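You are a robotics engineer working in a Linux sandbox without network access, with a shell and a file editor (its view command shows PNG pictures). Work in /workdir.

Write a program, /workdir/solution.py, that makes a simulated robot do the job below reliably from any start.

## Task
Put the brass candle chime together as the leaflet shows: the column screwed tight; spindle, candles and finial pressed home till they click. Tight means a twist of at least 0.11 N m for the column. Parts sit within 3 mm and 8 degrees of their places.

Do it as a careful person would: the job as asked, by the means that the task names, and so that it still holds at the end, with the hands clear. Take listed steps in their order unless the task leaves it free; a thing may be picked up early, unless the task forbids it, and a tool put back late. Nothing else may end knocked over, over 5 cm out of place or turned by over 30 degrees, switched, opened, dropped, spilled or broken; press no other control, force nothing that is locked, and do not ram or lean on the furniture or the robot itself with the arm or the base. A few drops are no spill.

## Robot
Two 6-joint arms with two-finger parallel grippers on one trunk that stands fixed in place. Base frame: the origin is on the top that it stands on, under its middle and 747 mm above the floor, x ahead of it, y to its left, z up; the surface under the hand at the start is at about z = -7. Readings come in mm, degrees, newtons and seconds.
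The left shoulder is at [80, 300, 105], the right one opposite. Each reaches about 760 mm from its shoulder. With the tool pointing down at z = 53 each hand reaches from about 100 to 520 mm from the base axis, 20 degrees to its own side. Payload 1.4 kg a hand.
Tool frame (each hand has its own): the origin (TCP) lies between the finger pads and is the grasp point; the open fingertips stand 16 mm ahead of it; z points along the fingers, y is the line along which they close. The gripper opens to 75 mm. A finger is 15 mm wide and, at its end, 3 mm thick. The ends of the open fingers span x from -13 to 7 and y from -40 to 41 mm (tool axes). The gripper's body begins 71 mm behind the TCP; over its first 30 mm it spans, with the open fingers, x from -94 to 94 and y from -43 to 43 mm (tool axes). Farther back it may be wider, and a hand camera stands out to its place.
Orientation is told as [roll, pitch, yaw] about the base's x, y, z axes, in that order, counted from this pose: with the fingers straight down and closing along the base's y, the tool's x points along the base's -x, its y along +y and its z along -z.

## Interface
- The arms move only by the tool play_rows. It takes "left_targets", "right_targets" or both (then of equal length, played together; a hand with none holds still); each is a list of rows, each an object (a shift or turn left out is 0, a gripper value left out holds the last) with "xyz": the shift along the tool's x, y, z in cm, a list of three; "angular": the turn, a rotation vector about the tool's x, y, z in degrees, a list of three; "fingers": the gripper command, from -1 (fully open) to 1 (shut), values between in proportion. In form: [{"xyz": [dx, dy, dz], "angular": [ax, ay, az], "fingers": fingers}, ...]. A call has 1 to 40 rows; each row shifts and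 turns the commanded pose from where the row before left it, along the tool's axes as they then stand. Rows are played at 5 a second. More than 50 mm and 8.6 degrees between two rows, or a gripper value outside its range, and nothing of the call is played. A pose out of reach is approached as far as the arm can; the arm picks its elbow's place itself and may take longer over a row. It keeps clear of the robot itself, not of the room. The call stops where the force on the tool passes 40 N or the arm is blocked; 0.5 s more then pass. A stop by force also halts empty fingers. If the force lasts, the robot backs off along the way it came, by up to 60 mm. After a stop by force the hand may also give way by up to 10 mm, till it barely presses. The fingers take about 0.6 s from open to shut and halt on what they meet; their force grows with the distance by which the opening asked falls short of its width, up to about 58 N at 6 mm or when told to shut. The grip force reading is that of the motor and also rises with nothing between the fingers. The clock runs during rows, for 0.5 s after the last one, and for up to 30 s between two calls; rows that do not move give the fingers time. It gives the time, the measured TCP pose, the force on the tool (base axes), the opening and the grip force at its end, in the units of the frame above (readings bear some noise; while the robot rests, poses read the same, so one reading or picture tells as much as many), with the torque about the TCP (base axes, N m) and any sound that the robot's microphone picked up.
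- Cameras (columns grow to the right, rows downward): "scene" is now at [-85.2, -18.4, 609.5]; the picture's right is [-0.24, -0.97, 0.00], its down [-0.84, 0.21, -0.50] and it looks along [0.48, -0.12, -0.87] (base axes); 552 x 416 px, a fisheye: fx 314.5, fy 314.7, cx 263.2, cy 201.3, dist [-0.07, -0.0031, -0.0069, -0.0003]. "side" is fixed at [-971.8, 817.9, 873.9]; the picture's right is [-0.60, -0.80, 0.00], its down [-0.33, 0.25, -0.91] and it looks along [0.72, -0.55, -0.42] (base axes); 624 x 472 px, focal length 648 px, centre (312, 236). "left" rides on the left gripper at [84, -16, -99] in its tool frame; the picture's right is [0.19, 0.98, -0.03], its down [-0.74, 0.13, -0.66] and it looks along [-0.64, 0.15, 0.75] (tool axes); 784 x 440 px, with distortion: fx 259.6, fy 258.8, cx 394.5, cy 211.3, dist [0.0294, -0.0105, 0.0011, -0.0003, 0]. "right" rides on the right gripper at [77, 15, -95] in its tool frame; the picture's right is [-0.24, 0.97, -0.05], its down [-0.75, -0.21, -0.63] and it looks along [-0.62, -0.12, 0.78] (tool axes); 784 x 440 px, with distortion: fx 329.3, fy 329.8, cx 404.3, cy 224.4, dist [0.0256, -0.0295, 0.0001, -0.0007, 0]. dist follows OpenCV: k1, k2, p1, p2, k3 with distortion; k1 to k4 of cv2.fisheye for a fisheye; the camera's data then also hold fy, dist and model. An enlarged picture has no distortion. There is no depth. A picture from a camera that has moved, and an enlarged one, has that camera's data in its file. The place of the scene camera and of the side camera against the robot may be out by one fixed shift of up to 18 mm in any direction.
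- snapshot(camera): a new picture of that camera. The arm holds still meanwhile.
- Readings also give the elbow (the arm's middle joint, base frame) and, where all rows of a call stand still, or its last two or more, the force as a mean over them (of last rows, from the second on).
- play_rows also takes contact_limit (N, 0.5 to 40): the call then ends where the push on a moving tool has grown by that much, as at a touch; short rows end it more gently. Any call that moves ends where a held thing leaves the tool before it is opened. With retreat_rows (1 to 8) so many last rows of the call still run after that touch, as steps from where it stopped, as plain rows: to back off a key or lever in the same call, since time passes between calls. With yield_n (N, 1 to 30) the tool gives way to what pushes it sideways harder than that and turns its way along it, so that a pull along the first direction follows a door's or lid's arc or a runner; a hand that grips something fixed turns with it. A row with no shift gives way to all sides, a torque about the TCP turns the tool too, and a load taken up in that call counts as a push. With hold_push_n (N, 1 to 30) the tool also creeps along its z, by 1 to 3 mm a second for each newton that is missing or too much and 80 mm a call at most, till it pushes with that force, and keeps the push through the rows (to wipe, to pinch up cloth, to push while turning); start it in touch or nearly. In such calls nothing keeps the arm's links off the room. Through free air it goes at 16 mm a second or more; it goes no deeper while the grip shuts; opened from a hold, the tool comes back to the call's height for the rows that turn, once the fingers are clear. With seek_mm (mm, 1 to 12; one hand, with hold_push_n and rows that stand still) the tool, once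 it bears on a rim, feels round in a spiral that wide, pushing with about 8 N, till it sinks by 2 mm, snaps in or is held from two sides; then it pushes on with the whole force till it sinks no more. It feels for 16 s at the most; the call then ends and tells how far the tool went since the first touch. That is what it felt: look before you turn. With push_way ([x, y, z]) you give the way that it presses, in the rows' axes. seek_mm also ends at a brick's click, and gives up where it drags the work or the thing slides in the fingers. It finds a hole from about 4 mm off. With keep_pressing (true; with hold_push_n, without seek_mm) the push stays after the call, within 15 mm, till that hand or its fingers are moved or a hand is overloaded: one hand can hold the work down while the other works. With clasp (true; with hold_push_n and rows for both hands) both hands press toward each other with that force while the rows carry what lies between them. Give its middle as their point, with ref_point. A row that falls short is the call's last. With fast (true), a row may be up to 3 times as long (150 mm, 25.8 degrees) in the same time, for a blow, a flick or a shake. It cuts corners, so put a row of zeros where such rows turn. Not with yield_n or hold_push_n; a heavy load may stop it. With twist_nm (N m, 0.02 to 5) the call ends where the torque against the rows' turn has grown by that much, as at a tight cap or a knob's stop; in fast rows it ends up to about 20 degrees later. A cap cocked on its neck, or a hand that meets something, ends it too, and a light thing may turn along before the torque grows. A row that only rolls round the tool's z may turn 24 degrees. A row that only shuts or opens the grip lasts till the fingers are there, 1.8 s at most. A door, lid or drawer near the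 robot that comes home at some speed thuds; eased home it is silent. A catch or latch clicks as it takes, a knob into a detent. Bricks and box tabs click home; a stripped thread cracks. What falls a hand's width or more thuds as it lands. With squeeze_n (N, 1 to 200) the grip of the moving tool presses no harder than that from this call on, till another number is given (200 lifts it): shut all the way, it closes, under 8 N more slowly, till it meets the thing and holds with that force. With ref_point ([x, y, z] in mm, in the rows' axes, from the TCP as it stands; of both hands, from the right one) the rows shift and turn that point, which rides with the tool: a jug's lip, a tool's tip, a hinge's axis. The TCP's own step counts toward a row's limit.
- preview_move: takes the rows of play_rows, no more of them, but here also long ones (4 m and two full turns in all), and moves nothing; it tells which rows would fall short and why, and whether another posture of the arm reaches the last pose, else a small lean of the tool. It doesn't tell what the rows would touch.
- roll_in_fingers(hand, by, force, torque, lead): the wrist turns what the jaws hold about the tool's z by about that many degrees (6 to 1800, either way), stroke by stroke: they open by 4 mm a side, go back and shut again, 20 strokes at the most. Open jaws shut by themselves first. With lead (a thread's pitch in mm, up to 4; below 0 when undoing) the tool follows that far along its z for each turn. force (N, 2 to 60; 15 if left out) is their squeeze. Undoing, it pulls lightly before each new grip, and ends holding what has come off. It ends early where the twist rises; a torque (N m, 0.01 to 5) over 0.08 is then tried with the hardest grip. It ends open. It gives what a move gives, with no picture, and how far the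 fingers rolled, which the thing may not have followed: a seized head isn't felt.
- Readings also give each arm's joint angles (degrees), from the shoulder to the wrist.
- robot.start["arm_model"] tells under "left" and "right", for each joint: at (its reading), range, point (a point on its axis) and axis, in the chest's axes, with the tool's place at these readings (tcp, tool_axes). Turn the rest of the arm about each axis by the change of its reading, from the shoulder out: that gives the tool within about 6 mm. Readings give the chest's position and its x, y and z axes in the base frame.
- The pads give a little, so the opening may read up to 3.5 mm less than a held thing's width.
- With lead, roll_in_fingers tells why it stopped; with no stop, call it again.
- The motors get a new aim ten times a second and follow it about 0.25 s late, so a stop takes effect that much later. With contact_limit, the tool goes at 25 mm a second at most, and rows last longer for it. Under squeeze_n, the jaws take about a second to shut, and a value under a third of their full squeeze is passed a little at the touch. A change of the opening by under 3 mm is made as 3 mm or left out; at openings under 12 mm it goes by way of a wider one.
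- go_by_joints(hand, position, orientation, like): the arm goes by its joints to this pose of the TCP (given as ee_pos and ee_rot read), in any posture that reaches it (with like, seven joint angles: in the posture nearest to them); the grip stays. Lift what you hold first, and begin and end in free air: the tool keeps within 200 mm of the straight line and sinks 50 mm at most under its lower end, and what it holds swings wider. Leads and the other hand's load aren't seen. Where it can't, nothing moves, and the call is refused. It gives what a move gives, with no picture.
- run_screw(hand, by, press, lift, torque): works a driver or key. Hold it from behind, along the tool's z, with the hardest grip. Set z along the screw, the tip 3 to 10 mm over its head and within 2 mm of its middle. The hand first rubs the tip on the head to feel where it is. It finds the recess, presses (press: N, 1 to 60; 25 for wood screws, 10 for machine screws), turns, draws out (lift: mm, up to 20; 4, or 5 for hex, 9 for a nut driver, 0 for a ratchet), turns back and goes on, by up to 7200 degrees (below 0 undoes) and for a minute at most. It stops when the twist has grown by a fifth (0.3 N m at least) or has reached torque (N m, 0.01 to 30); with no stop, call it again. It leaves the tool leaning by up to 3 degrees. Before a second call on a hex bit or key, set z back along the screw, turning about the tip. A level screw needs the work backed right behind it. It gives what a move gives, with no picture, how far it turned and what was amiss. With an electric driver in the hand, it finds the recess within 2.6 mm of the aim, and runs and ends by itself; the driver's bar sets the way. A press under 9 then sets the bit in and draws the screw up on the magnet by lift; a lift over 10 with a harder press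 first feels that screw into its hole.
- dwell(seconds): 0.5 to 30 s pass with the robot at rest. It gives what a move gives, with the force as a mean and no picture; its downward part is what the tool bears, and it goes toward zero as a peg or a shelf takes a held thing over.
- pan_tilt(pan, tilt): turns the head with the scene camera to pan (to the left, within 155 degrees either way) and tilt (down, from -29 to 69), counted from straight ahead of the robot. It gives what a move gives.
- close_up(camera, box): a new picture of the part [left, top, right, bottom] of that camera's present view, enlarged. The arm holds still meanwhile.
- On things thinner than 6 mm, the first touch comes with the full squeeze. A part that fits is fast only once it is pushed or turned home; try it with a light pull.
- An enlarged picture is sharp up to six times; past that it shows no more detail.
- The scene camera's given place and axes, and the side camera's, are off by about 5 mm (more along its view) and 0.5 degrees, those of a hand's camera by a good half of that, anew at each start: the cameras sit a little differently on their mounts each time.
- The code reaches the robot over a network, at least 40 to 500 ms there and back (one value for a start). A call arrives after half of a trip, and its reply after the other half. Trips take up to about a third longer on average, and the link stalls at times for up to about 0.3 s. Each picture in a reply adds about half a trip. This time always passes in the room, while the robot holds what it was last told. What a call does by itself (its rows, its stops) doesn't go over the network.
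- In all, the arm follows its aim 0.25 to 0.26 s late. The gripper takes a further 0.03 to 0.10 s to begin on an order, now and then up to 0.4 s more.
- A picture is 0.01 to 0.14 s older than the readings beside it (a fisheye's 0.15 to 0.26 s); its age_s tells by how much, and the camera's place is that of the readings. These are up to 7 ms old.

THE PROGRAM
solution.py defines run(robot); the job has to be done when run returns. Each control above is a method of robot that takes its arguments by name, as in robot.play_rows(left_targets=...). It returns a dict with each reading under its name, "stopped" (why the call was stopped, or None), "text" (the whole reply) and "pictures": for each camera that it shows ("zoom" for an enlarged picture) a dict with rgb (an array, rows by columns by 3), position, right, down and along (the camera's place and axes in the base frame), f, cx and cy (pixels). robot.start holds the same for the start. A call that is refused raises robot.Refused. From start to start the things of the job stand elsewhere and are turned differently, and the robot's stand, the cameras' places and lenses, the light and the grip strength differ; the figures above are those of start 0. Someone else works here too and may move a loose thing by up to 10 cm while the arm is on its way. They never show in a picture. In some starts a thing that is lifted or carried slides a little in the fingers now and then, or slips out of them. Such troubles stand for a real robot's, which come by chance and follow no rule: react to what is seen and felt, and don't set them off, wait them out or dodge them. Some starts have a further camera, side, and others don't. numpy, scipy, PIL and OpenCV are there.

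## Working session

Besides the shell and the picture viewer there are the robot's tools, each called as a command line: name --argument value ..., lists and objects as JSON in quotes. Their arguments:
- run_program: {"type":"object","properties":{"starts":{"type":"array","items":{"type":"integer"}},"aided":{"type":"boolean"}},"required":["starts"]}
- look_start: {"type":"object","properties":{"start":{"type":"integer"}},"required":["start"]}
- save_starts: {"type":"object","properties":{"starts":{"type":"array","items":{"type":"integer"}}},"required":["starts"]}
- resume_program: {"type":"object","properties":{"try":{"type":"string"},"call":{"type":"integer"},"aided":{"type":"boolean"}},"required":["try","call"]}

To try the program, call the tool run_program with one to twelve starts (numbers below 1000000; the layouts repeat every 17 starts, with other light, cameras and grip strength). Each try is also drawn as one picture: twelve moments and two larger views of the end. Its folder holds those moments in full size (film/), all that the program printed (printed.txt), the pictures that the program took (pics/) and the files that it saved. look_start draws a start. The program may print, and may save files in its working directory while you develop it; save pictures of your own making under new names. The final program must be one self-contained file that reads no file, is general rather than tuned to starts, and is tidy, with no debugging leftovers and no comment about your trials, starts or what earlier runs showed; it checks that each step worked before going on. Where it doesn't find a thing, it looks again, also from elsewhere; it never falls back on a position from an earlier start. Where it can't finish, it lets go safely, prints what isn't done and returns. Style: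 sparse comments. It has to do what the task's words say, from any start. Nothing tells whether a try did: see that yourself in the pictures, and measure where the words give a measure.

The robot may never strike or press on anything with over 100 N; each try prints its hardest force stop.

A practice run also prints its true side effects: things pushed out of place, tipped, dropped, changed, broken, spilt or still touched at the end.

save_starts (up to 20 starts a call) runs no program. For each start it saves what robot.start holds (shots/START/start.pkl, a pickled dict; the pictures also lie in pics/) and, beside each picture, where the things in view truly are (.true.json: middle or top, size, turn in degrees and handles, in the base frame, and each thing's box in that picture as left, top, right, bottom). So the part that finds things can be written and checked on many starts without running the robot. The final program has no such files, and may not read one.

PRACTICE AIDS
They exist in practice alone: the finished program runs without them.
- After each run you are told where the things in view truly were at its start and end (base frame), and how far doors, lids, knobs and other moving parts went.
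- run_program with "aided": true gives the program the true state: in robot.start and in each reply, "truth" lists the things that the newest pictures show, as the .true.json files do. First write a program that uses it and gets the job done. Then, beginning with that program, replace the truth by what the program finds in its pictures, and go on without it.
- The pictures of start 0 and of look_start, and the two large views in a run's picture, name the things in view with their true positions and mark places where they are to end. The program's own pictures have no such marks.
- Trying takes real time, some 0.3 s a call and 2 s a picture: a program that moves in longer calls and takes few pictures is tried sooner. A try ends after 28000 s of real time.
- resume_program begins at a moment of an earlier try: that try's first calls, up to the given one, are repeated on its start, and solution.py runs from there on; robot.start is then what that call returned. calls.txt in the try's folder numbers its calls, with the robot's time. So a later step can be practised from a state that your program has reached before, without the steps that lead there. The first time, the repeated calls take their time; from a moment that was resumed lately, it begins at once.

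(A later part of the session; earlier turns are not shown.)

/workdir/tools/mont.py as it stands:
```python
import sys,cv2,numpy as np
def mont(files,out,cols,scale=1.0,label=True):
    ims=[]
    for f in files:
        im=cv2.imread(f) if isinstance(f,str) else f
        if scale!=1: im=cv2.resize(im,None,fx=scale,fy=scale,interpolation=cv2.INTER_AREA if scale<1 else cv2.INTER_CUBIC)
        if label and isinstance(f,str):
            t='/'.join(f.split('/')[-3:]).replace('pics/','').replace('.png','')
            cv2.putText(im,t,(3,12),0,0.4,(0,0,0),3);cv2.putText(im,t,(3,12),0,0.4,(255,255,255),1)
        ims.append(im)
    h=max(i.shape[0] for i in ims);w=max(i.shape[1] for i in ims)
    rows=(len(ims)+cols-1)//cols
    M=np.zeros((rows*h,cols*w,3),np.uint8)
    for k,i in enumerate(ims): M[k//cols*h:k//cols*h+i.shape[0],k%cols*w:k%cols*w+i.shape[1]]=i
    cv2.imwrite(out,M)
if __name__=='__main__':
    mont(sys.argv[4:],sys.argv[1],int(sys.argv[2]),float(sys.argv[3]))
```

```bash
cd /workdir; cat runs/004*/printed.txt | cut -c1-700 | grep -v '^left_\|^chest'
```

```text
/workdir/runs/004_start0
play_rows real 1.30 t 1.5 [] [359.5, -296.6, 138.7] [0.3, 1.4, -0.1] [0.4, 17.1, 0.0, 82.0, 82.3, 89.7, 0.5] [2.4, 0.5, 1.7] None
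time_s: 1.5
right_ee_pos: [359.5, -296.6, 138.7]
right_ee_rot: [0.3, 1.4, -0.1]
right_contact_force: [2.4, 0.5, 1.7]
right_moment: [-0.01, 0.0, -0.02]
right_grip_width: 75.0
right_finger_force: 0.0
right_joint angles: [0.4, 17.1, 0.0, 82.0, 82.3, 89.7, 0.5]
right_elbow: [158.2, -299.0, 357.0]
right joints allow a turn about the tool's z of: [120.0, -120.0]
head pan, tilt: [-13.8, 60.2] ['stopped', 'text', 'time_s', 'left_ee_pos', 'left_ee_rot', 'left_contact_force', 'left_moment', 'left_grip_width', 'left_finger_force', 'left_joint angles', 'left_elbow', 'right_ee_pos', 'right_ee_rot', 'right_contact_force', 'right_moment', 'right_grip_width', 'right_finger_force', 'right_joint angles', 'right_elbow', "right joints allow a turn about the tool's z of", 'chest position', 'chest axes', 'head pan, tilt', 'pictures']
play_rows real 0.83 t 2.6 [] [359.5, -296.3, 138.5] [0.3, 1.4, 0.0] [0.4, 17.2, 0.0, 82.0, 82.3, 89.7, 0.5] [1.0, -1.1, 1.2] None
play_rows real 1.11 t 4.0 [] [359.5, -296.3, 138.5] [0.3, 1.4, 0.0] [0.4, 17.2, 0.0, 82.0, 82.3, 89.7, 0.5] [0.5, -0.1, -0.3] None
play_rows real 0.89 t 5.1 [] [359.2, -295.8, 138.4] [0.3, 1.5, 0.0] [0.6, 17.2, 0.0, 82.0, 82.3, 89.7, 0.6] [-0.3, -0.2, -0.7] None
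play_rows real 1.28 t 6.2 [] [359.2, -295.3, 138.5] [0.3, 1.4, 0.0] [0.7, 17.2, 0.0, 82.0, 82.3, 89.7, 0.7] [1.3, -0.2, 0.0] None
play_rows real 0.83 t 7.2 [] [359.4, -294.3, 138.3] [0.3, 1.4, 0.0] [0.8, 17.2, 0.0, 82.0, 82.3, 89.7, 0.8] [1.3, -0.5, -0.1] None
play_rows real 0.86 t 8.2 [] [359.4, -292.9, 138.4] [0.3, 1.5, 0.1] [1.0, 17.2, 0.0, 82.0, 82.3, 89.7, 1.0] [0.3, 0.6, 0.7] None
play_rows real 0.85 t 9.3 [] [359.4, -292.5, 138.5] [0.3, 1.4, 0.0] [1.1, 17.2, 0.0, 82.0, 82.3, 89.7, 1.0] [0.7, -0.1, -0.2] None
play_rows real 0.88 t 10.4 [] [359.3, -292.1, 138.1] [0.3, 1.5, 0.0] [1.2, 17.2, 0.0, 82.0, 82.3, 89.7, 1.2] [-1.6, 0.4, -0.8] None
play_rows real 1.23 t 11.4 [] [359.2, -291.9, 138.2] [0.3, 1.5, 0.0] [1.2, 17.2, 0.0, 82.0, 82.3, 89.7, 1.2] [0.6, 0.6, -1.3] None
play_rows real 0.88 t 12.5 [] [359.3, -292.6, 138.2] [0.3, 1.4, -0.1] [1.1, 17.2, 0.0, 82.0, 82.3, 89.7, 1.2] [1.0, 0.3, -1.1] None
play_rows real 0.87 t 13.5 [] [359.6, -292.8, 138.5] [0.3, 1.4, -0.1] [1.0, 17.2, 0.0, 82.0, 82.3, 89.7, 1.1] [0.1, -0.3, -1.3] None
play_rows real 0.85 t 14.6 [] [359.3, -293.7, 138.4] [0.3, 1.5, -0.1] [0.9, 17.2, 0.0, 82.0, 82.3, 89.7, 1.0] [-1.6, -1.4, -1.1] None
play_rows real 0.82 t 15.7 [] [359.4, -294.7, 138.5] [0.3, 1.4, -0.2] [0.7, 17.2, 0.0, 82.0, 82.3, 89.7, 0.9] [0.7, 0.2, 0.1] None
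play_rows real 1.26 t 16.7 [] [359.4, -294.6, 138.4] [0.3, 1.4, -0.2] [0.7, 17.2, 0.0, 82.0, 82.3, 89.7, 0.9] [-0.3, 0.8, -0.3] None
play_rows real 0.84 t 17.8 [] [359.5, -296.2, 138.4] [0.3, 1.4, -0.2] [0.4, 17.2, 0.0, 82.0, 82.3, 89.7, 0.6] [0.0, 0.2, -0.1] None
play_rows real 0.88 t 18.9 [] [359.5, -297.2, 138.2] [0.3, 1.4, -0.2] [0.3, 17.2, 0.0, 82.0, 82.3, 89.7, 0.5] [-0.3, 0.7, 0.4] None
play_rows real 0.88 t 19.9 [] [359.0, -297.2, 138.7] [0.3, 1.5, -0.2] [0.3, 17.2, 0.0, 81.9, 82.5, 89.7, 0.5] [0.3, -0.4, -0.5] None
play_rows real 0.90 t 21.0 [] [359.1, -297.2, 138.6] [0.3, 1.5, -0.2] [0.3, 17.2, 0.0, 81.9, 82.4, 89.7, 0.5] [0.0, 0.7, -1.6] None
play_rows real 1.26 t 22.1 [] [361.7, -297.6, 141.0] [0.3, 0.9, -0.2] [0.2, 17.2, 0.0, 81.2, 82.4, 89.7, 0.5] [-1.3, 0.1, 0.2] None
play_rows real 0.82 t 23.1 [] [362.6, -297.5, 141.1] [0.3, 0.9, -0.2] [0.2, 17.4, 0.0, 80.9, 82.6, 89.7, 0.5] [-1.0, 0.0, -0.1] None
play_rows real 0.76 t 24.2 [] [363.4, -297.6, 141.1] [0.3, 0.9, -0.2] [0.2, 17.7, 0.0, 80.6, 82.7, 89.7, 0.5] [-2.0, 0.9, -1.4] None
play_rows real 0.80 t 25.2 [] [363.4, -297.7, 140.5] [0.3, 1.0, -0.2] [0.2, 17.7, 0.0, 80.6, 82.6, 89.7, 0.5] [-0.2, 0.7, -0.9] None
dwell real 1.35 t 27.1 [] [363.4, -297.7, 140.6] [0.3, 1.0, -0.2] [0.2, 17.7, 0.0, 80.6, 82.6, 89.7, 0.5] [-0.8, 0.5, -0.6] None
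time_s: 27.1
right_ee_pos: [363.4, -297.7, 140.6]
right_ee_rot: [0.3, 1.0, -0.2]
right_contact_force: [-0.8, 0.5, -0.6]
right_mean force: [-0.76, 0.39, -0.39]
right_moment: [0.0, -0.02, 0.02]
right_grip_width: 75.0
right_finger_force: 0.1
right_joint angles: [0.2, 17.7, 0.0, 80.6, 82.6, 89.7, 0.5]
right_elbow: [160.1, -300.0, 356.1]
head pan, tilt: [-13.8, 60.2] ['stopped', 'text', 'time_s', 'left_ee_pos', 'left_ee_rot', 'left_contact_force', 'left_mean force', 'left_moment', 'left_grip_width', 'left_finger_force', 'left_joint angles', 'left_elbow', 'right_ee_pos', 'right_ee_rot', 'right_contact_force', 'right_mean force', 'right_moment', 'right_grip_width', 'right_finger_force', 'right_joint angles', 'right_elbow', 'chest position', 'chest axes', 'head pan, tilt', 'pictures']
preview_move real 0.88 t None [] None None None None None
right hand would fall short: row 1 (row 1: joint 4 at its end (1 is at the shoulder); short by 79.0 mm and 0.0 degrees; no clear posture reaches the last pose from here; it does with the tool turned by [21.0, -21.0, -1.0] degrees about the base axes) ['stopped', 'text', 'right hand would fall short', 'pictures']
snapshot real 0.78 t None ['right'] None None None None None
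taken ['stopped', 'text', 'taken', 'pictures']
pan_tilt real 1.43 t 29.4 [] [363.4, -297.7, 140.6] [0.3, 1.0, -0.2] [0.2, 17.7, 0.0, 80.6, 82.6, 89.7, 0.5] [-0.6, 1.5, -0.4] None
close_up real 0.89 t None ['zoom'] None None None None None
2.96 times; it has an f, cx and cy of its own ['stopped', 'text', '2.96 times; it has an f, cx and cy of its own', 'pictures']
go_by_joints real 1.45 t 31.5 [] [299.3, -299.8, 198.4] [0.3, -29.5, -0.1] [-0.2, -22.2, 0.0, 107.5, 65.2, 89.6, -0.1] [1.1, 0.1, 1.0] None
time_s: 31.5
right_ee_pos: [299.3, -299.8, 198.4]
right_ee_rot: [0.3, -29.5, -0.1]
right_contact_force: [1.1, 0.1, 1.0]
right_moment: [-0.01, 0.02, -0.02]
right_grip_width: 75.0
right_finger_force: 0.0
right_joint angles: [-0.2, -22.2, 0.0, 107.5, 65.2, 89.6, -0.1]
right_elbow: [-19.9, -299.9, 349.0]
head pan, tilt: [0.0, 55.0] ['stopped', 'text', 'time_s', 'left_ee_pos', 'left_ee_rot', 'left_contact_force', 'left_moment', 'left_grip_width', 'left_finger_force', 'left_joint angles', 'left_elbow', 'right_ee_pos', 'right_ee_rot', 'right_contact_force', 'right_moment', 'right_grip_width', 'right_finger_force', 'right_joint angles', 'right_elbow', 'chest position', 'chest axes', 'head pan, tilt', 'pictures']
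```

```bash
cd /workdir; mkdir -p src exp; cat > src/a_geom.py <<'E'
"""Puts the brass candle chime together with two arms, guided by their cameras and the head's."""
import itertools
import math

import cv2
import numpy as np
from scipy import ndimage
from scipy.spatial.transform import Rotation

X, Y, UP = np.eye(3)
RAD = math.pi / 180
norm = np.linalg.norm


# ---------------------------------------------------------------- geometry

def unit(v):
    v = np.asarray(v, float)
    return v / np.maximum(norm(v, axis=-1, keepdims=True), 1e-12)


def rot(vector):
    return cv2.Rodrigues(np.asarray(vector, float))[0]


def rotvec(R):
    return Rotation.from_matrix(R).as_rotvec()


def pose(R=None, p=(0, 0, 0)):
    T = np.eye(4)
    if R is not None:
        T[:3, :3] = R
    T[:3, 3] = p
    return T


def inv(T):
    return pose(T[:3, :3].T, -T[:3, :3].T @ T[:3, 3])


def apply(T, points):
    return np.asarray(points, float) @ T[:3, :3].T + T[:3, 3]


def shifted(T, shift):
    return pose(T[:3, :3], T[:3, 3] + shift)


def nudged(T, step):
    """T shifted by step[:3] and turned about its own origin by step[3:], both in base axes."""
    return pose(rot(step[3:]) @ T[:3, :3], T[:3, 3] + step[:3])


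def offset(T, origin):
    return np.r_[T[:3, 3] - origin[:3, 3], rotvec(T[:3, :3] @ origin[:3, :3].T)]


def angle(a, b):
    return math.degrees(math.acos(np.clip(unit(a) @ unit(b), -1, 1)))


def swing(a, b):
    """The least turn that takes direction a to b."""
    return rot(unit(np.cross(a, b)) * angle(a, b) * RAD)


def frame(z, x=X):
    z = unit(z)
    if norm(np.cross(z, x)) < 1e-3:
        x = np.roll(z, 1) * (1, -1, 1) + 0.1 * Y
    y = unit(np.cross(z, x))
    return np.column_stack([np.cross(y, z), y, z])


def heading(degrees):
    return np.array([math.cos(degrees * RAD), math.sin(degrees * RAD), 0.0])
E
cat > exp/kin0.py <<'E'
import sys; sys.path.insert(0,'/workdir/src')
from a_geom import *
USED=[0,1,3,4,5,6]
class Chain:
    def __init__(s,start,side):
        m=start['arm_model'][side]
        s.chest=np.array(start['chest position'])
        s.at=np.array(m['at'])[USED]; s.lo,s.hi=np.array(m['range'])[USED].T
        s.pt=np.array(m['point'])[USED]+s.chest; s.ax=unit(np.array(m['axis'])[USED])
        s.T0=pose(Rotation.from_matrix(np.array(m['tool_axes']).T).as_matrix(),np.array(m['tcp'])+s.chest)
        s.sg=1 if side=='right' else -1
        s.root=np.array([60,-300*s.sg,105.])
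    def poe(s,q):
        T=np.eye(4)
        for i in range(6):
            R=rot(s.ax[i]*(q[i]-s.at[i])*RAD); T=T@pose(R,s.pt[i]-R@s.pt[i])
        return T@s.T0
    def links(s,q):
        q=np.asarray(q)*RAD; g=s.sg
        A=pose(rot(UP*q[0]*g),s.root)
        B=A@pose(rot(Y*q[1]),(20,0,0))
        C=B@pose(rot(Y*(q[2]-math.pi/2)),(0,0,264))
        D=C@pose(rot(Y*q[3]),(245,0,60))
        E=D@pose(rot(-UP*g*(q[4]-math.pi/2)),(74,0,0))
        F=E@pose(rot(X*g*q[5]))
        return [A,B,C,D,E,F,F@pose(np.array([[0,0,1],[0,1,0],[-1,0,0.]]),(166.3,0,-44))]
    def fk(s,q): return s.links(q)[-1]
    def ik(s,T):
        g=s.sg; R=T[:3,:3]
        W=T[:3,3]-166.3*R[:,2]-44*R[:,0]-s.root
        a=math.atan2(W[1],W[0]); M=rot(-UP*a)@R
        z=M[:,2]; b=math.asin(np.clip(z[1],-1,1)); ph=math.atan2(-z[2],z[0])
        if ph<-math.pi/2: ph+=2*math.pi
        N=(rot(Y*ph)@rot(UP*b)).T@M
        c=math.atan2(N[2,1],N[1,1])
        r=math.hypot(W[0],W[1])-20-74*math.cos(ph); h=W[2]+74*math.sin(ph)
        L2=math.hypot(245,60); d=math.hypot(r,h)
        k=(d*d-264**2-L2**2)/(2*264*L2)
        if abs(k)>1: return None
        e=math.acos(k)
        q2=math.atan2(r,h)-math.atan2(L2*math.sin(e),264+L2*k)
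        q3=e+math.atan2(60,245); q4=ph+math.pi/2-q2-q3
        q=np.array([a*g,q2,q3,q4,math.pi/2-g*b,c*g])/RAD
        return q if np.all(q>s.lo+3) and np.all(q<s.hi-3) else None
R0=np.diag([-1.,1,-1])
def read_pose(r,side): return pose(Rotation.from_euler('xyz',r[side+'_ee_rot'],degrees=True).as_matrix()@R0,r[side+'_ee_pos'])
def read_q(r,side): return np.array(r[side+'_joint angles'])[USED]
if __name__=='__main__':
    import pickle
    np.set_printoptions(precision=2,suppress=True)
    for n in (0,3,7):
      st=pickle.load(open(f'/workdir/shots/{n}/start.pkl','rb'))
      for side in('left','right'):
        c=Chain(st,side)
        T=read_pose(st,side)
        print(offset(c.fk(c.at),c.T0)*[1,1,1,57,57,57],offset(T,c.T0)*[1,1,1,57,57,57],c.ik(T)-c.at)
        q=np.array([40,10,100,30,50,70.]);print('  ',offset(c.fk(q),c.poe(q))*[1,1,1,57,57,57],c.ik(c.fk(q)))
        p=st['pictures'][side]; C=inv(T)@pose(np.column_stack([p['right'],p['down'],p['along']]),p['position']);print('   cam',C[:3,3],C[:3,2])
E
python3 exp/kin0.py
```

```text
[-0.2  -0.05 -0.08 -0.    0.   -0.01] [-0.3   0.    0.   -0.04  0.02  0.02] [-0.03 -0.01 -0.01  0.03 -0.04 -0.01]
   [-0.17 -0.09 -0.09 -0.   -0.   -0.01] [ 40.  10. 100.  30.  50.  70.]
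   cam [ 84.05 -16.2  -98.55] [-0.64  0.15  0.75]
[-0.15 -0.01 -0.01 -0.   -0.   -0.  ] [ 0.    0.    0.    0.01  0.02 -0.  ] [-0.    0.07 -0.09  0.05 -0.01 -0.  ]
   [-0.08 -0.03 -0.04  0.   -0.   -0.01] [ 40.  10. 100.  30.  50.  70.]
   cam [ 77.7   14.66 -93.52] [-0.62 -0.12  0.78]
[-0.08  0.08  0.01 -0.   -0.01  0.01] [-0.2   0.1  -0.1  -0.01  0.02 -0.03] [-0.   -0.01  0.04 -0.01 -0.01 -0.04]
   [-0.13  0.14  0.07 -0.01  0.    0.  ] [ 40.  10. 100.  30.  50.  70.]
   cam [ 82.63 -11.59 -98.29] [-0.68  0.16  0.72]
[-0.1   0.17 -0.03  0.   -0.01  0.01] [ 0.    0.1   0.   -0.01 -0.04  0.04] [-0.   -0.01  0.   -0.03  0.01 -0.03]
   [-0.05  0.2   0.02  0.01 -0.01  0.  ] [ 40.  10. 100.  30.  50.  70.]
   cam [ 81.9   10.71 -93.8 ] [-0.69 -0.14  0.71]
[-0.12  0.11  0.08  0.01 -0.   -0.  ] [-0.1   0.    0.1   0.03  0.05 -0.01] [ 0.03  0.05 -0.07  0.07  0.02  0.02]
   [-0.11  0.04  0.12  0.   -0.   -0.  ] [ 40.  10. 100.  30.  50.  70.]
   cam [ 84.58 -15.   -98.43] [-0.61  0.09  0.78]
[-0.04  0.11  0.1  -0.   -0.01 -0.  ] [-0.2   0.2   0.   -0.04 -0.03 -0.  ] [ 0.03 -0.06  0.11 -0.07  0.04  0.03]
   [-0.08  0.06  0.13  0.   -0.01 -0.  ] [ 40.  10. 100.  30.  50.  70.]
   cam [ 78.51  20.33 -94.61] [-0.63 -0.07  0.77]
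```

```bash
cd /workdir; cat > exp/util.py <<'E'
import sys,pickle,time; sys.path.insert(0,'/workdir/exp')
from kin0 import *
class Bot:
    def __init__(s,robot):
        s.r=robot; s.last=robot.start; s.ch={k:Chain(robot.start,k) for k in('left','right')}
        s.cmd={k:read_pose(robot.start,k) for k in s.ch}; s.log=[]; s.n=0
    def call(s,name,**k):
        r=getattr(s.r,name)(**k); s.n+=1
        if 'time_s' in r: s.last=r
        return r
    def rows(s,side,Ts):
        out=[]
        for T in Ts:
            D=inv(s.cmd[side])@T
            out.append({'xyz':(D[:3,3]/10).tolist(),'angular':(rotvec(D[:3,:3])/RAD).tolist()}); s.cmd[side]=T
        return out
    def goq(s,side,q):
        c=s.ch[side]; q0=read_q(s.last,side); q=np.array(q,float)
        n=int(np.abs(q-q0).sum()/7)+2
        rows=s.rows(side,[c.fk(q0+(q-q0)*t) for t in np.linspace(0,1,n+1)[1:]])+[{}]*2
        for i in range(0,len(rows),40):
            r=s.call('play_rows',**{side+'_targets':[dict({'xyz':[0,0,0]},**x) for x in rows[i:i+40]]})
            if r['stopped']: print('STOP',r['stopped']); s.cmd[side]=read_pose(r,side); return
    def pic(s,cam,box=None,tag=''):
        r=s.call('snapshot',camera=cam) if box is None else s.call('close_up',camera=cam,box=[float(b) for b in box])
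        p=dict(list(r['pictures'].values())[0]); p['rgb']=cv2.imencode('.png',p['rgb'][...,::-1])[1]
        e=dict(cam=cam,tag=tag,n=s.n,pic=p,read={k:v for k,v in s.last.items() if k not in('pictures','text')},cmd=dict(s.cmd),box=box)
        s.log.append(e); return p
    def save(s): pickle.dump(s.log,open('log.pkl','wb'))
def project(p,P):
    d=(np.atleast_2d(P)-p['position'])@np.column_stack([p['right'],p['down'],p['along']])
    K=np.array([[p['f'],0,p['cx']],[0,p.get('fy',p['f']),p['cy']],[0,0,1]])
    if p.get('model')=='fisheye': return cv2.fisheye.projectPoints(d[None],np.zeros(3),np.zeros(3),K,np.array(p['dist']))[0][0]
    return cv2.projectPoints(d,np.zeros(3),np.zeros(3),K,np.array(p.get('dist',[0]*5),float))[0][:,0]
def campose(p): return pose(Rotation.from_matrix(np.column_stack([p['right'],p['down'],p['along']])).as_matrix(),p['position'])
E
cat > solution.py <<'E'
import sys; sys.path.insert(0,'/workdir/exp')
from util import *
def run(robot):
    t0=time.time(); print(time.ctime())
    b=Bot(robot); rng=np.random.default_rng(0)
    base=np.array([t for t in robot.start['truth'] if t['name']=='chime base'][0]['centre'])
    b.call('pan_tilt',pan=0,tilt=50)
    for side in b.ch: b.goq(side,[0,-15,90,80,90,0])
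    for side in b.ch: b.goq(side,[-50,-15,90,80,90,0])
    sp=b.pic('scene')
    for x in (130,220,310):
        for y in (50,140): b.pic('scene',[x,y,x+110,y+110],'tile')
    side='right'; c=b.ch[side]
    M=inv(read_pose(robot.start,side))@campose(robot.start['pictures'][side])
    qs=[]
    while len(qs)<45:
        q=rng.uniform([-20,-50,40,0,35,-110],[70,50,140,85,145,110])
        T=c.fk(q); C=T@M
        if min(T[2,3],C[2,3]-40)<165 or T[2,3]>280 or max(T[0,3],C[0,3]+40,c.links(q)[4][0,3]+40)>base[0]+120 or T[0,3]<160 or C[0,3]<150 or T[1,3]>100: continue
        if angle(C[:3,2],base+[120,0,0]-C[:3,3])>40 or (base+[120,0,0]-C[:3,3])@C[:3,1]>0: continue
        qs.append(q)
    q=np.array([0,-15,90,80,90,0.]); b.goq(side,q)
    while qs:
        q=qs.pop(int(np.argmin([norm(k-q) for k in qs])))
        b.goq(side,q); b.pic(side,tag='cal')
        u=project(sp,c.fk(q)[:3,3]-30*c.fk(q)[:3,2])[0]
        try: b.pic('scene',np.r_[u-65,u+65].clip(0,[551,415,551,415]),'tips')
        except robot.Refused as e: print(e)
    b.save(); print(time.time()-t0)
E
```

```text
(no output)
```

run_program --starts '[2,11,13]' --aided true

```text
start 2: the program ran to its end; ended at 238 s after 149 calls; force stops 0; side effects: none; picture: runs/005_start2/film.png
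truly, at the start (base frame, mm): chime base middle [313.0, -23.0, 42.0], turned 82.0 degrees; boat carousel middle [232.0, -382.0, 40.0], turned 168.0 degrees; fan wheel middle [341.0, -381.0, 12.0], turned -70.0 degrees; bell middle [132.0, 189.0, 7.0], turned -130.0 degrees; bell middle [410.0, 352.0, 7.0], turned -18.0 degrees; column middle [385.0, -132.0, 4.0], turned 1.0 degrees; spindle middle [386.0, -241.0, 57.0], turned -95.0 degrees; finial middle [354.0, -220.0, 9.0], turned -170.0 degrees; chime candle middle [228.0, 205.0, 42.0], turned 101.0 degrees; chime candle middle [297.0, 237.0, 42.0], turned -116.0 degrees; chime candle middle [238.0, 139.0, 42.0], turned 1.0 degrees; chime candle middle [308.0, 148.0, 42.0], turned 31.0 degrees; brass parts board middle [304.0, -314.0, 4.0], turned -95.0 degrees; candle board middle [302.0, 193.0, 4.0], turned -83.0 degrees; leaflet middle [557.0, -7.0, 125.0], turned -89.0 degrees; yellow napkin middle [274.0, 610.0, 8.0], its own corners [[158.0, 653.0, -4.0], [195.0, 567.0, -8.0], [333.0, 515.0, -5.0], [305.0, 669.0, -4.0]], 33% lying open
truly, at the end (base frame, mm): chime base middle [313.0, -23.0, 42.0], turned 82.0 degrees; boat carousel middle [232.0, -382.0, 40.0], turned 168.0 degrees; fan wheel middle [341.0, -381.0, 12.0], turned -70.0 degrees; bell middle [132.0, 189.0, 7.0], turned -130.0 degrees; bell middle [410.0, 352.0, 7.0], turned -18.0 degrees; column middle [385.0, -132.0, 4.0], turned 1.0 degrees; spindle middle [386.0, -241.0, 57.0], turned -95.0 degrees; finial middle [354.0, -220.0, 9.0], turned -170.0 degrees; chime candle middle [228.0, 205.0, 42.0], turned 101.0 degrees; chime candle middle [297.0, 237.0, 42.0], turned -116.0 degrees; chime candle middle [238.0, 139.0, 42.0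], turned 1.0 degrees; chime candle middle [308.0, 148.0, 42.0], turned 31.0 degrees; yellow napkin middle [274.0, 610.0, 8.0], its own corners [[158.0, 653.0, -4.0], [195.0, 567.0, -8.0], [333.0, 515.0, -5.0], [305.0, 669.0, -4.0]], 33% lying open; brass parts board middle [304.0, -314.0, 4.0], turned -95.0 degrees; leaflet middle [557.0, -7.0, 125.0], turned -89.0 degrees; candle board middle [302.0, 193.0, 4.0], turned -83.0 degrees
Mon Jan  4 07:00:48 2027
265.637588262558

start 11: the program ran to its end; ended at 194 s after 148 calls; force stops 0; side effects: none; picture: runs/005_start11/film.png
truly, at the start (base frame, mm): chime base middle [346.0, 13.0, 42.0], turned 179.0 degrees; boat carousel middle [189.0, -253.0, 40.0], turned 114.0 degrees; fan wheel middle [317.0, -285.0, 12.0], turned -12.0 degrees; bell middle [402.0, 436.0, 7.0], turned 92.0 degrees; bell middle [191.0, 7.0, 7.0], turned 145.0 degrees; column middle [114.0, -94.0, 5.0], turned -36.0 degrees; spindle middle [361.0, -173.0, 57.0], turned -103.0 degrees; finial middle [241.0, -61.0, 2.0], turned 163.0 degrees; chime candle middle [314.0, 320.0, 43.0], turned -58.0 degrees; chime candle middle [392.0, 288.0, 43.0], turned 102.0 degrees; chime candle middle [326.0, 220.0, 43.0], turned -125.0 degrees; chime candle middle [394.0, 228.0, 43.0], turned -17.0 degrees; candle board middle [402.0, 253.0, 4.0], turned -99.0 degrees; brass parts board middle [270.0, -235.0, 4.0], turned -103.0 degrees; leaflet middle [556.0, -85.0, 125.0], turned -105.0 degrees; yellow napkin middle [493.0, 649.0, 8.0], its own corners [[393.0, 723.0, -3.0], [405.0, 630.0, -7.0], [522.0, 541.0, -5.0], [539.0, 697.0, -3.0]], 33% lying open
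truly, at the end (base frame, mm): chime base middle [346.0, 13.0, 42.0], turned 179.0 degrees; boat carousel middle [189.0, -253.0, 40.0], turned 114.0 degrees; fan wheel middle [317.0, -285.0, 12.0], turned -12.0 degrees; bell middle [402.0, 436.0, 7.0], turned 92.0 degrees; bell middle [191.0, 7.0, 7.0], turned 145.0 degrees; column middle [114.0, -94.0, 5.0], turned -36.0 degrees; spindle middle [361.0, -173.0, 57.0], turned -103.0 degrees; finial middle [241.0, -61.0, 2.0], turned 163.0 degrees; chime candle middle [314.0, 320.0, 43.0], turned -58.0 degrees; chime candle middle [392.0, 288.0, 43.0], turned 102.0 degrees; chime candle middle [326.0, 220.0, 43.0], turned -125.0 degrees; chime candle middle [394.0, 228.0, 43.0], turned -17.0 degrees; leaflet middle [556.0, -85.0, 125.0], turned -105.0 degrees; brass parts board middle [270.0, -235.0, 4.0], turned -103.0 degrees; candle board middle [402.0, 253.0, 4.0], turned -99.0 degrees; yellow napkin middle [493.0, 649.0, 8.0], its own corners [[393.0, 723.0, -3.0], [405.0, 630.0, -7.0], [522.0, 541.0, -5.0], [539.0, 697.0, -3.0]], 33% lying open
Mon Jan  4 07:00:49 2027
232.62135338783264

start 13: the program ran to its end; ended at 224 s after 149 calls; force stops 0; side effects: none; picture: runs/005_start13/film.png
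truly, at the start (base frame, mm): chime base middle [365.0, -6.0, 46.0], turned -30.0 degrees; boat carousel middle [238.0, -296.0, 44.0], turned 51.0 degrees; fan wheel middle [359.0, -323.0, 16.0], turned -30.0 degrees; bell middle [191.0, 245.0, 11.0], turned 80.0 degrees; bell middle [463.0, 133.0, 19.0], turned -131.0 degrees; column middle [143.0, -151.0, 8.0], turned 6.0 degrees; spindle middle [413.0, -196.0, 61.0], turned -92.0 degrees; finial middle [326.0, -420.0, 6.0], turned -103.0 degrees; chime candle middle [339.0, 277.0, 46.0], turned -128.0 degrees; chime candle middle [417.0, 256.0, 46.0], turned 29.0 degrees; chime candle middle [322.0, 168.0, 46.0], turned -174.0 degrees; chime candle middle [388.0, 147.0, 46.0], turned 23.0 degrees; brass parts board middle [335.0, -273.0, 8.0], turned -92.0 degrees; candle board middle [402.0, 190.0, 8.0], turned -108.0 degrees; yellow napkin middle [459.0, 615.0, 11.0], its own corners [[353.0, 680.0, 0.0], [373.0, 588.0, -4.0], [497.0, 510.0, -1.0], [500.0, 666.0, 0.0]], 33% lying open; leaflet middle [617.0, -22.0, 128.0], turned -97.0 degrees
truly, at the end (base frame, mm): chime base middle [365.0, -6.0, 46.0], turned -30.0 degrees; boat carousel middle [238.0, -296.0, 44.0], turned 51.0 degrees; fan wheel middle [359.0, -323.0, 16.0], turned -30.0 degrees; bell middle [191.0, 245.0, 11.0], turned 80.0 degrees; bell middle [463.0, 133.0, 19.0], turned -131.0 degrees; column middle [143.0, -151.0, 8.0], turned 6.0 degrees; spindle middle [413.0, -196.0, 61.0], turned -92.0 degrees; finial middle [326.0, -420.0, 6.0], turned -103.0 degrees; chime candle middle [339.0, 277.0, 46.0], turned -128.0 degrees; chime candle middle [417.0, 256.0, 46.0], turned 29.0 degrees; chime candle middle [322.0, 168.0, 46.0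], turned -174.0 degrees; chime candle middle [388.0, 147.0, 46.0], turned 23.0 degrees; leaflet middle [617.0, -22.0, 128.0], turned -97.0 degrees; candle board middle [402.0, 190.0, 8.0], turned -108.0 degrees; yellow napkin middle [459.0, 615.0, 11.0], its own corners [[353.0, 680.0, 0.0], [373.0, 588.0, -4.0], [497.0, 510.0, -1.0], [500.0, 666.0, 0.0]], 33% lying open; brass parts board middle [335.0, -273.0, 8.0], turned -92.0 degrees
Mon Jan  4 07:00:50 2027
253.82781100273132
```

```bash
cd /workdir; du -sh runs/005*; python3 tools/mont.py v/a.png 3 0.66 $(ls runs/005_start2/pics/*_right.png | sed -n '2~5p'); python3 tools/mont.py v/b.png 4 0.7 $(ls runs/005_start2/pics/*_zoom.png | sed -n '7~6p')
```

```text
98M	runs/005_start11
101M	runs/005_start13
97M	runs/005_start2
```

View /workdir/v/a.png

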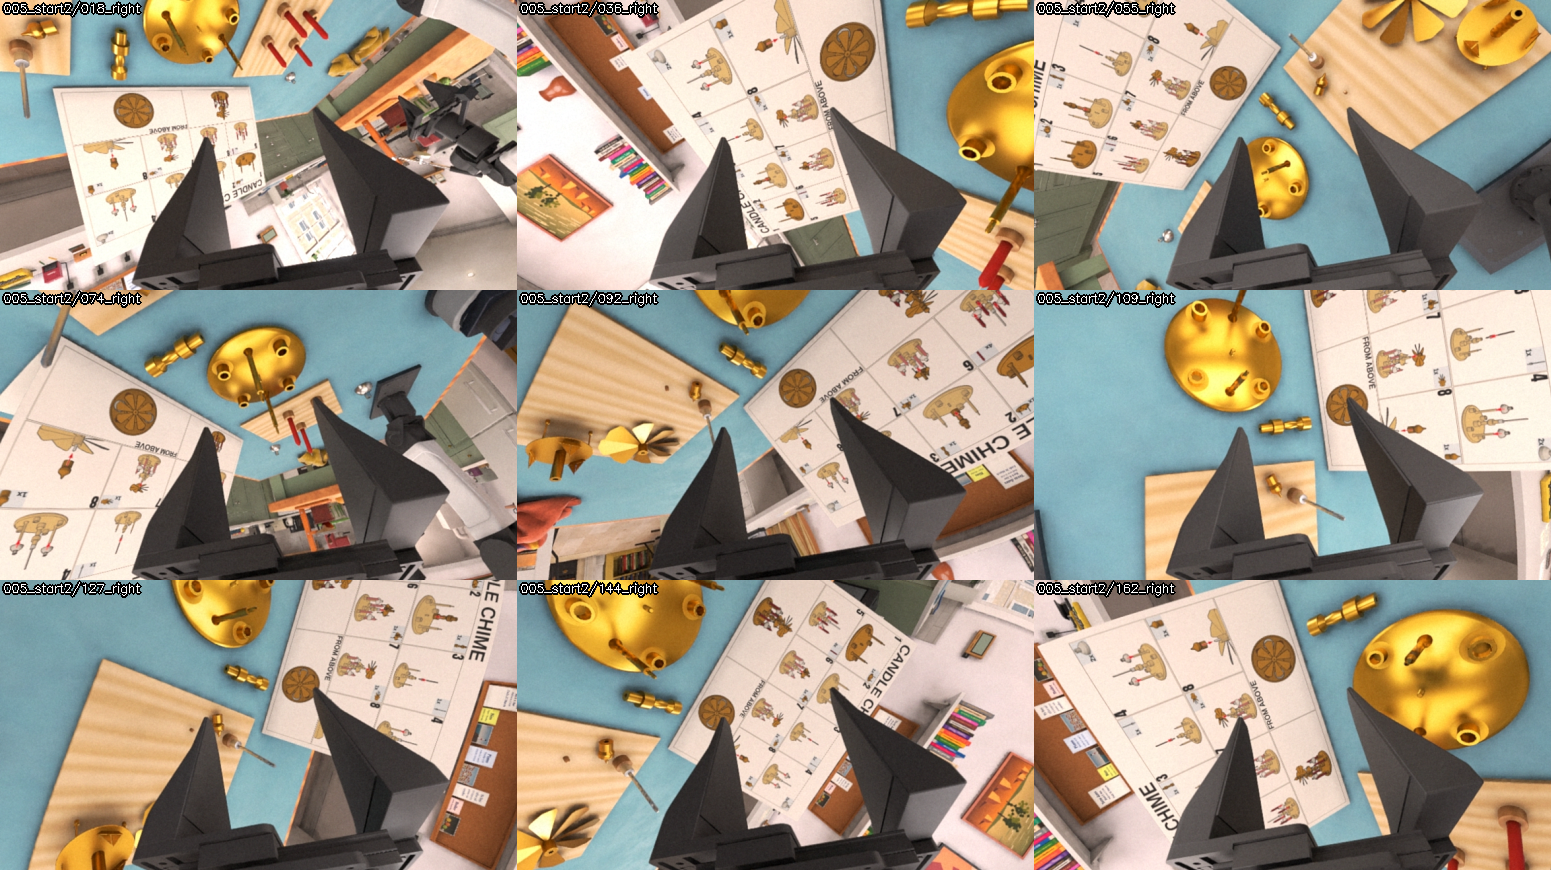

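View /workdir/v/b.png

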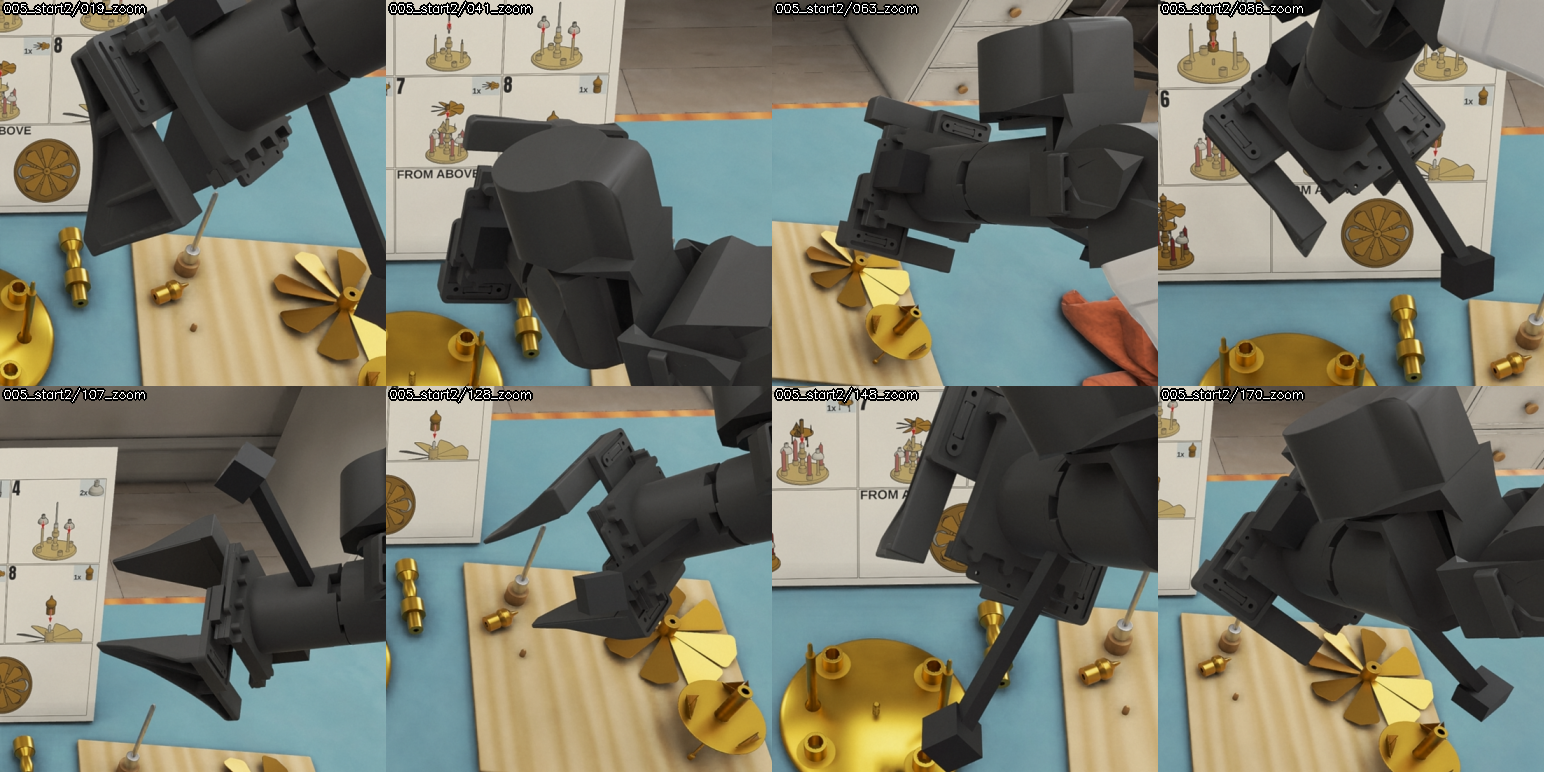

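```bash
cd /workdir; cat > exp/sfm.py <<'E'
import sys; sys.path.insert(0,'/workdir/exp')
from util import *
from scipy.optimize import least_squares
import scipy.sparse as sp, scipy.sparse.linalg as spl
np.set_printoptions(precision=2,suppress=True,linewidth=170)
def undist(p,uv):
    K=np.array([[p['f'],0,p['cx']],[0,p.get('fy',p['f']),p['cy']],[0,0,1]])
    uv=np.asarray(uv,float)[:,None]
    if p.get('model')=='fisheye': return cv2.fisheye.undistortPoints(uv,K,np.array(p['dist']))[:,0]
    return cv2.undistortPointsIter(uv,K,np.array(p.get('dist',[0]*5),float),None,None,(3,30,1e-9))[:,0]
def main(run,half=0.5):
    L=[e for e in pickle.load(open(run+'/log.pkl','rb')) if e['tag'] in('cal','tile')]
    ims=[cv2.imdecode(e['pic']['rgb'],0) for e in L]
    st=np.array([i for i,e in zip(ims,L) if e['tag']=='cal']); mask=(cv2.erode((np.percentile(st,70,axis=0)>125).astype(np.uint8),np.ones((15,15))))*255
    sift=cv2.SIFT_create(1500,contrastThreshold=0.02,enable_precise_upscale=True)
    F=[]
    for im,e in zip(ims,L):
        k,d=sift.detectAndCompute(im,mask if e['tag']=='cal' else None)
        F.append((undist(e['pic'],np.array([x.pt for x in k])+half),np.sqrt(d/d.sum(1,keepdims=True))))
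    par={}
    def find(a):
        while par.setdefault(a,a)!=a: a=par[a]
        return a
    for i in range(len(L)):
        for j in range(i):
            if L[i]['tag']=='tile': continue
            S=F[i][1]@F[j][1].T; b=S.argmax(1); s2=np.partition(S,-2,axis=1)[:,-2:]
            ok=np.where(((2-2*s2[:,1])<0.55*(2-2*s2[:,0]))&(S.argmax(0)[b]==np.arange(len(b))))[0]
            if len(ok)<20: continue
            E,m=cv2.findEssentialMat(F[i][0][ok],F[j][0][b[ok]],np.eye(3),cv2.RANSAC,0.999,0.003)
            if m is None or m.sum()<18: continue
            for a in ok[m[:,0]>0]: par[find((i,a))]=find((j,b[a]))
    tr={}
    for a in list(par): tr.setdefault(find(a),[]).append(a)
    tr=[t for t in tr.values() if len(t)>=3 and len({a[0] for a in t})==len(t)]
    ci=[0 if e['tag']=='tile' else k-5 for k,e in enumerate(L)]
    C0=[campose(e['pic']) for e in L[5:]]; C=[c.copy() for c in C0]
    P=[];O=[]
    for t in tr:
        A=np.zeros((3,3));bb=np.zeros(3);ds=[]
        for i,a in t:
            c=C[ci[i]];d=unit(c[:3,:3]@np.r_[F[i][0][a],1]);M=np.eye(3)-np.outer(d,d);A+=M;bb+=M@c[:3,3];ds.append(d)
        if np.linalg.eigvalsh(A)[0]/len(t)<0.01: p=c[:3,3]+1200*np.mean(ds,0)
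        else: p=np.linalg.solve(A,bb)
        if max(angle(d,p-C[ci[i]][:3,3]) for d,(i,a) in zip(ds,t))>14: continue
        for i,a in t: O.append((ci[i],len(P),*F[i][0][a],L[i]['pic']['f']))
        P.append(p)
    P=np.array(P);O=np.array(O);oc=O[:,0].astype(int);op=O[:,1].astype(int);n=len(C);P0=P.copy()
    for it in range(40):
        CC=np.array(C);R=CC[oc,:3,:3];v=P[op]-CC[oc,:3,3];d=np.einsum('nij,ni->nj',R,v)
        r=(d[:,:2]/d[:,2:]-O[:,2:4])*O[:,4:]
        Jd=np.zeros((len(O),2,3));Jd[:,0,0]=Jd[:,1,1]=1/d[:,2];Jd[:,:,2]=-d[:,:2]/d[:,2:]**2;Jd*=O[:,4,None,None]
        Jp=Jd@R.transpose(0,2,1);Jr=np.cross(Jp,v[:,None])
        sc=max(0.5,20*0.75**it);w=1/np.sqrt(1+(r**2).sum(1)/sc**2)/0.4*(d[:,2]>10)
        J=np.concatenate([-Jp,Jr,Jp],2)*w[:,None,None]
        col=np.concatenate([oc[:,None]*6+np.arange(6),6*n+op[:,None]*3+np.arange(3)],1)
        Js=sp.csr_matrix((J.ravel(),(np.repeat(np.arange(2*len(O)),9),np.repeat(col,2,0).ravel())),shape=(2*len(O),6*n+3*len(P)))
        pw=np.r_[np.tile([1/15]*3+[1/0.1]*3,n),np.full(3*len(P),1/3000)]**2
        x=np.r_[np.concatenate([offset(a,b) for a,b in zip(C,C0)]),(P-P0).ravel()]
        H=(Js.T@Js+sp.diags(pw)).tocsc();H=H+sp.diags(H.diagonal()*(1e-3 if it<10 else 1e-8))
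        dx=-spl.spsolve(H,Js.T@(r*w[:,None]).ravel()+pw*x)
        C=[nudged(c,dx[6*k:6*k+6]) for k,c in enumerate(C)];P+=dx[6*n:].reshape(-1,3)
    e=norm(r,axis=1);cnt=np.bincount(oc[e<1],minlength=n)
    print(len(P),len(O),np.median(e),cnt)
    pickle.dump(dict(C=C,C0=C0,cnt=cnt,read=[e['read'] for e in L[5:]],cmd=[e['cmd'] for e in L[5:]],P=P),open(run+'/sfm.pkl','wb'))
if __name__=='__main__':
    for r in sys.argv[1:]: main(r)
E
time python3 exp/sfm.py runs/005_start2 runs/005_start11 runs/005_start13
cat > exp/fitk.py <<'E'
import sys; sys.path.insert(0,'/workdir/exp')
from util import *
from scipy.optimize import least_squares
np.set_printoptions(precision=2,suppress=True,linewidth=170)
def torques(c,q):
    Ls=c.links(q); axes=[Ls[0][:3,2]*c.sg,Ls[1][:3,1],Ls[2][:3,1],Ls[3][:3,1],-Ls[4][:3,2]*c.sg,Ls[5][:3,0]*c.sg]
    ms=[(1,1.47,(0,0,132)),(2,0.98,(122,0,54)),(3,0.47,(60,0,55)),(4,0.4,(35,0,0)),(5,0.6,(90,0,-8))]
    t=np.zeros(6)
    for k,m,p in ms:
        P=apply(Ls[k],p)
        for j in range(k+1): t[j]+=np.cross(P-Ls[j][:3,3],[0,0,-9.81e-3*m])@axes[j]
    return t
if __name__=='__main__':
  for run in sys.argv[1:]:
    D=pickle.load(open(run+'/sfm.pkl','rb')); st=pickle.load(open('shots/%s/start.pkl'%run.split('start')[1],'rb'))
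    c=Chain(st,'right'); c.lo-=10;c.hi+=10
    idx=[i for i in range(1,len(D['C'])) if D['cnt'][i]>60]
    Q=np.array([c.ik(read_pose(r,'right')) for r in D['read']]); dQ=np.sign(np.diff(Q,axis=0,prepend=Q[:1]))
    M=inv(read_pose(D['read'][1],'right'))@D['C0'][1]; TQ=np.array([torques(c,q) for q in Q])
    print(run,'cmd-read',np.std([offset(read_pose(D['read'][i],'right'),D['cmd'][i]['right']) for i in idx],0)*[1,1,1,57,57,57])
    for name,use in [('off',[1,0,0,0]),('off+flex',[1,1,0,0]),('off+flex+sign',[1,1,1,0]),('all',[1,1,1,1])]:
        def res(x):
            G=nudged(np.eye(4),x[:6]);MM=nudged(M,x[6:12]);k=x[13:].reshape(4,6)*np.array(use)[:,None];out=[]
            for i in idx:
                T=c.fk(Q[i]+k[0]+k[1]*TQ[i]+k[2]*np.tanh(TQ[i]/0.03)+k[3]*dQ[i])@MM
                Ct=D['C'][i].copy();Ct[:3,3]*=1+x[12]
                out.append(offset(G@Ct,T)*[1,1,1,200,200,200])
            return np.r_[np.ravel(out),x[13:]*0.2,x[:3]*0.01,x[3:6]*3]
        s=least_squares(res,np.zeros(37),loss='soft_l1');r=s.fun[:6*len(idx)].reshape(-1,6)
        print(name,'rms',r.std(0)*[1,1,1,.286,.286,.286])
        if name in('all','off+flex'):
            print(s.x[13:].reshape(4,6)[:sum(use)],'mount',s.x[6:12]*[1,1,1,57,57,57],'scale',s.x[12])
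            Ct=D['C'][0].copy();Ct[:3,3]*=1+s.x[12];print('scene',offset(nudged(np.eye(4),s.x[:6])@Ct,D['C0'][0])*[1,1,1,57,57,57])
E
python3 exp/fitk.py runs/005_start2 runs/005_start11 runs/005_start13
```

```text
2339 15103 0.2554828747024551 [520 216 299 265 461 510 471 379 251 203 196 228 195 398 204 234 196 324 214 304 200 295 218 131 167 195 214 344 340 197 203 340 337 386 295 288 351 281 258 374 220 334
 263 377 331 388]
1769 9992 0.24917160156996312 [464 204 164 166 131 223 179 235 141 120 169 244 124 102  64 104 216 240 184 206 211 110 220 147 124 152 284 177 295 166 221 320 217 294 286 228 145 150  58 159 249  97
 183 212 150 263]
2169 12926 0.2564371622067323 [418 196 278 268 298 336 320 435 310 361 245  95 200 384 381 266 231 267 391 351  19 328 198 204 317 163 241 363 308 146 271 201 265 245  69 141  47 175 211 313 308 149
 251 142 214 172]
runs/005_start2 cmd-read [0.82 1.   1.17 0.28 0.24 0.25]
off rms [0.43 0.49 0.33 0.1  0.1  0.14]
off+flex rms [0.4  0.46 0.23 0.04 0.06 0.13]
[[-0.1   0.21 -0.04  0.59  1.48  0.  ]
 [-0.    0.04  0.06  0.25  0.69  0.84]] mount [ 5.28  4.36 -2.92 -0.06  0.04  2.15] scale 0.08661285169457761
scene [ 2.91  4.8   4.53  0.15  1.21 -0.2 ]
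off+flex+sign rms [0.39 0.45 0.23 0.04 0.05 0.12]
all rms [0.16 0.25 0.22 0.04 0.05 0.05]
[[-0.13  0.24  0.04  0.25  1.5   0.  ]
 [-0.    0.04  0.06  0.27  0.45  0.13]
 [ 0.    0.02  0.04  0.25  0.08  0.02]
 [-0.12 -0.01 -0.01  0.   -0.02 -0.03]] mount [ 5.21  4.4  -2.88 -0.07  0.03  2.13] scale 0.08590890937190603
scene [ 3.83  5.16  3.83  0.1   1.25 -0.24]
runs/005_start11 cmd-read [1.54 0.89 1.35 0.26 0.29 0.22]
off rms [0.43 0.7  0.34 0.12 0.12 0.15]
off+flex rms [0.45 0.62 0.2  0.06 0.05 0.14]
[[-0.23  0.26  0.32  0.09  0.49  0.  ]
 [ 0.    0.04  0.    0.3   0.7   0.88]] mount [-1.66  0.41 -0.41  0.19  0.41  1.91] scale 0.04347698430937486
scene [ 7.01 -3.69 -5.05 -0.1   1.16 -0.06]
off+flex+sign rms [0.44 0.6  0.2  0.05 0.05 0.13]
all rms [0.19 0.42 0.18 0.04 0.04 0.05]
[[ 0.03  0.26  0.24 -0.    0.51 -0.  ]
 [-0.    0.04 -0.01  0.3   0.54 -0.39]
 [ 0.    0.06  0.24 -0.    0.08  0.08]
 [-0.12 -0.02 -0.01 -0.02  0.01 -0.02]] mount [-1.65  0.47 -0.37  0.18  0.43  1.92] scale 0.04280524423315064
scene [ 6.47 -3.85 -5.78 -0.14  1.2   0.17]
runs/005_start13 cmd-read [1.22 1.05 1.49 0.27 0.26 0.2 ]
off rms [0.54 0.73 0.37 0.14 0.15 0.14]
off+flex rms [0.54 0.66 0.25 0.07 0.06 0.13]
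[[-0.35  0.33  0.   -2.18  0.54 -0.  ]
 [ 0.    0.05  0.06  0.25  0.66  1.52]] mount [ 3.83 -8.69 -3.5  -0.24 -0.12 -5.08] scale 0.06754360290731859
scene [31.44 -3.2  -4.54 -0.15  1.05 -0.62]
off+flex+sign rms [0.53 0.66 0.22 0.06 0.06 0.13]
all rms [0.41 0.34 0.25 0.07 0.05 0.07]
[[-0.47  0.3   0.05 -1.1   0.51 -0.  ]
 [-0.    0.04  0.05  0.24  0.53  0.08]
 [ 0.    0.14  0.05 -1.1   0.09  0.06]
 [-0.12 -0.02 -0.02 -0.02 -0.01 -0.02]] mount [ 3.94 -8.72 -3.7  -0.24 -0.11 -5.09] scale 0.0670058763860806
scene [32.85 -2.93 -4.65 -0.16  1.12 -0.74]
real	4m53.816s
user	5m50.110s
sys	0m9.449s
```

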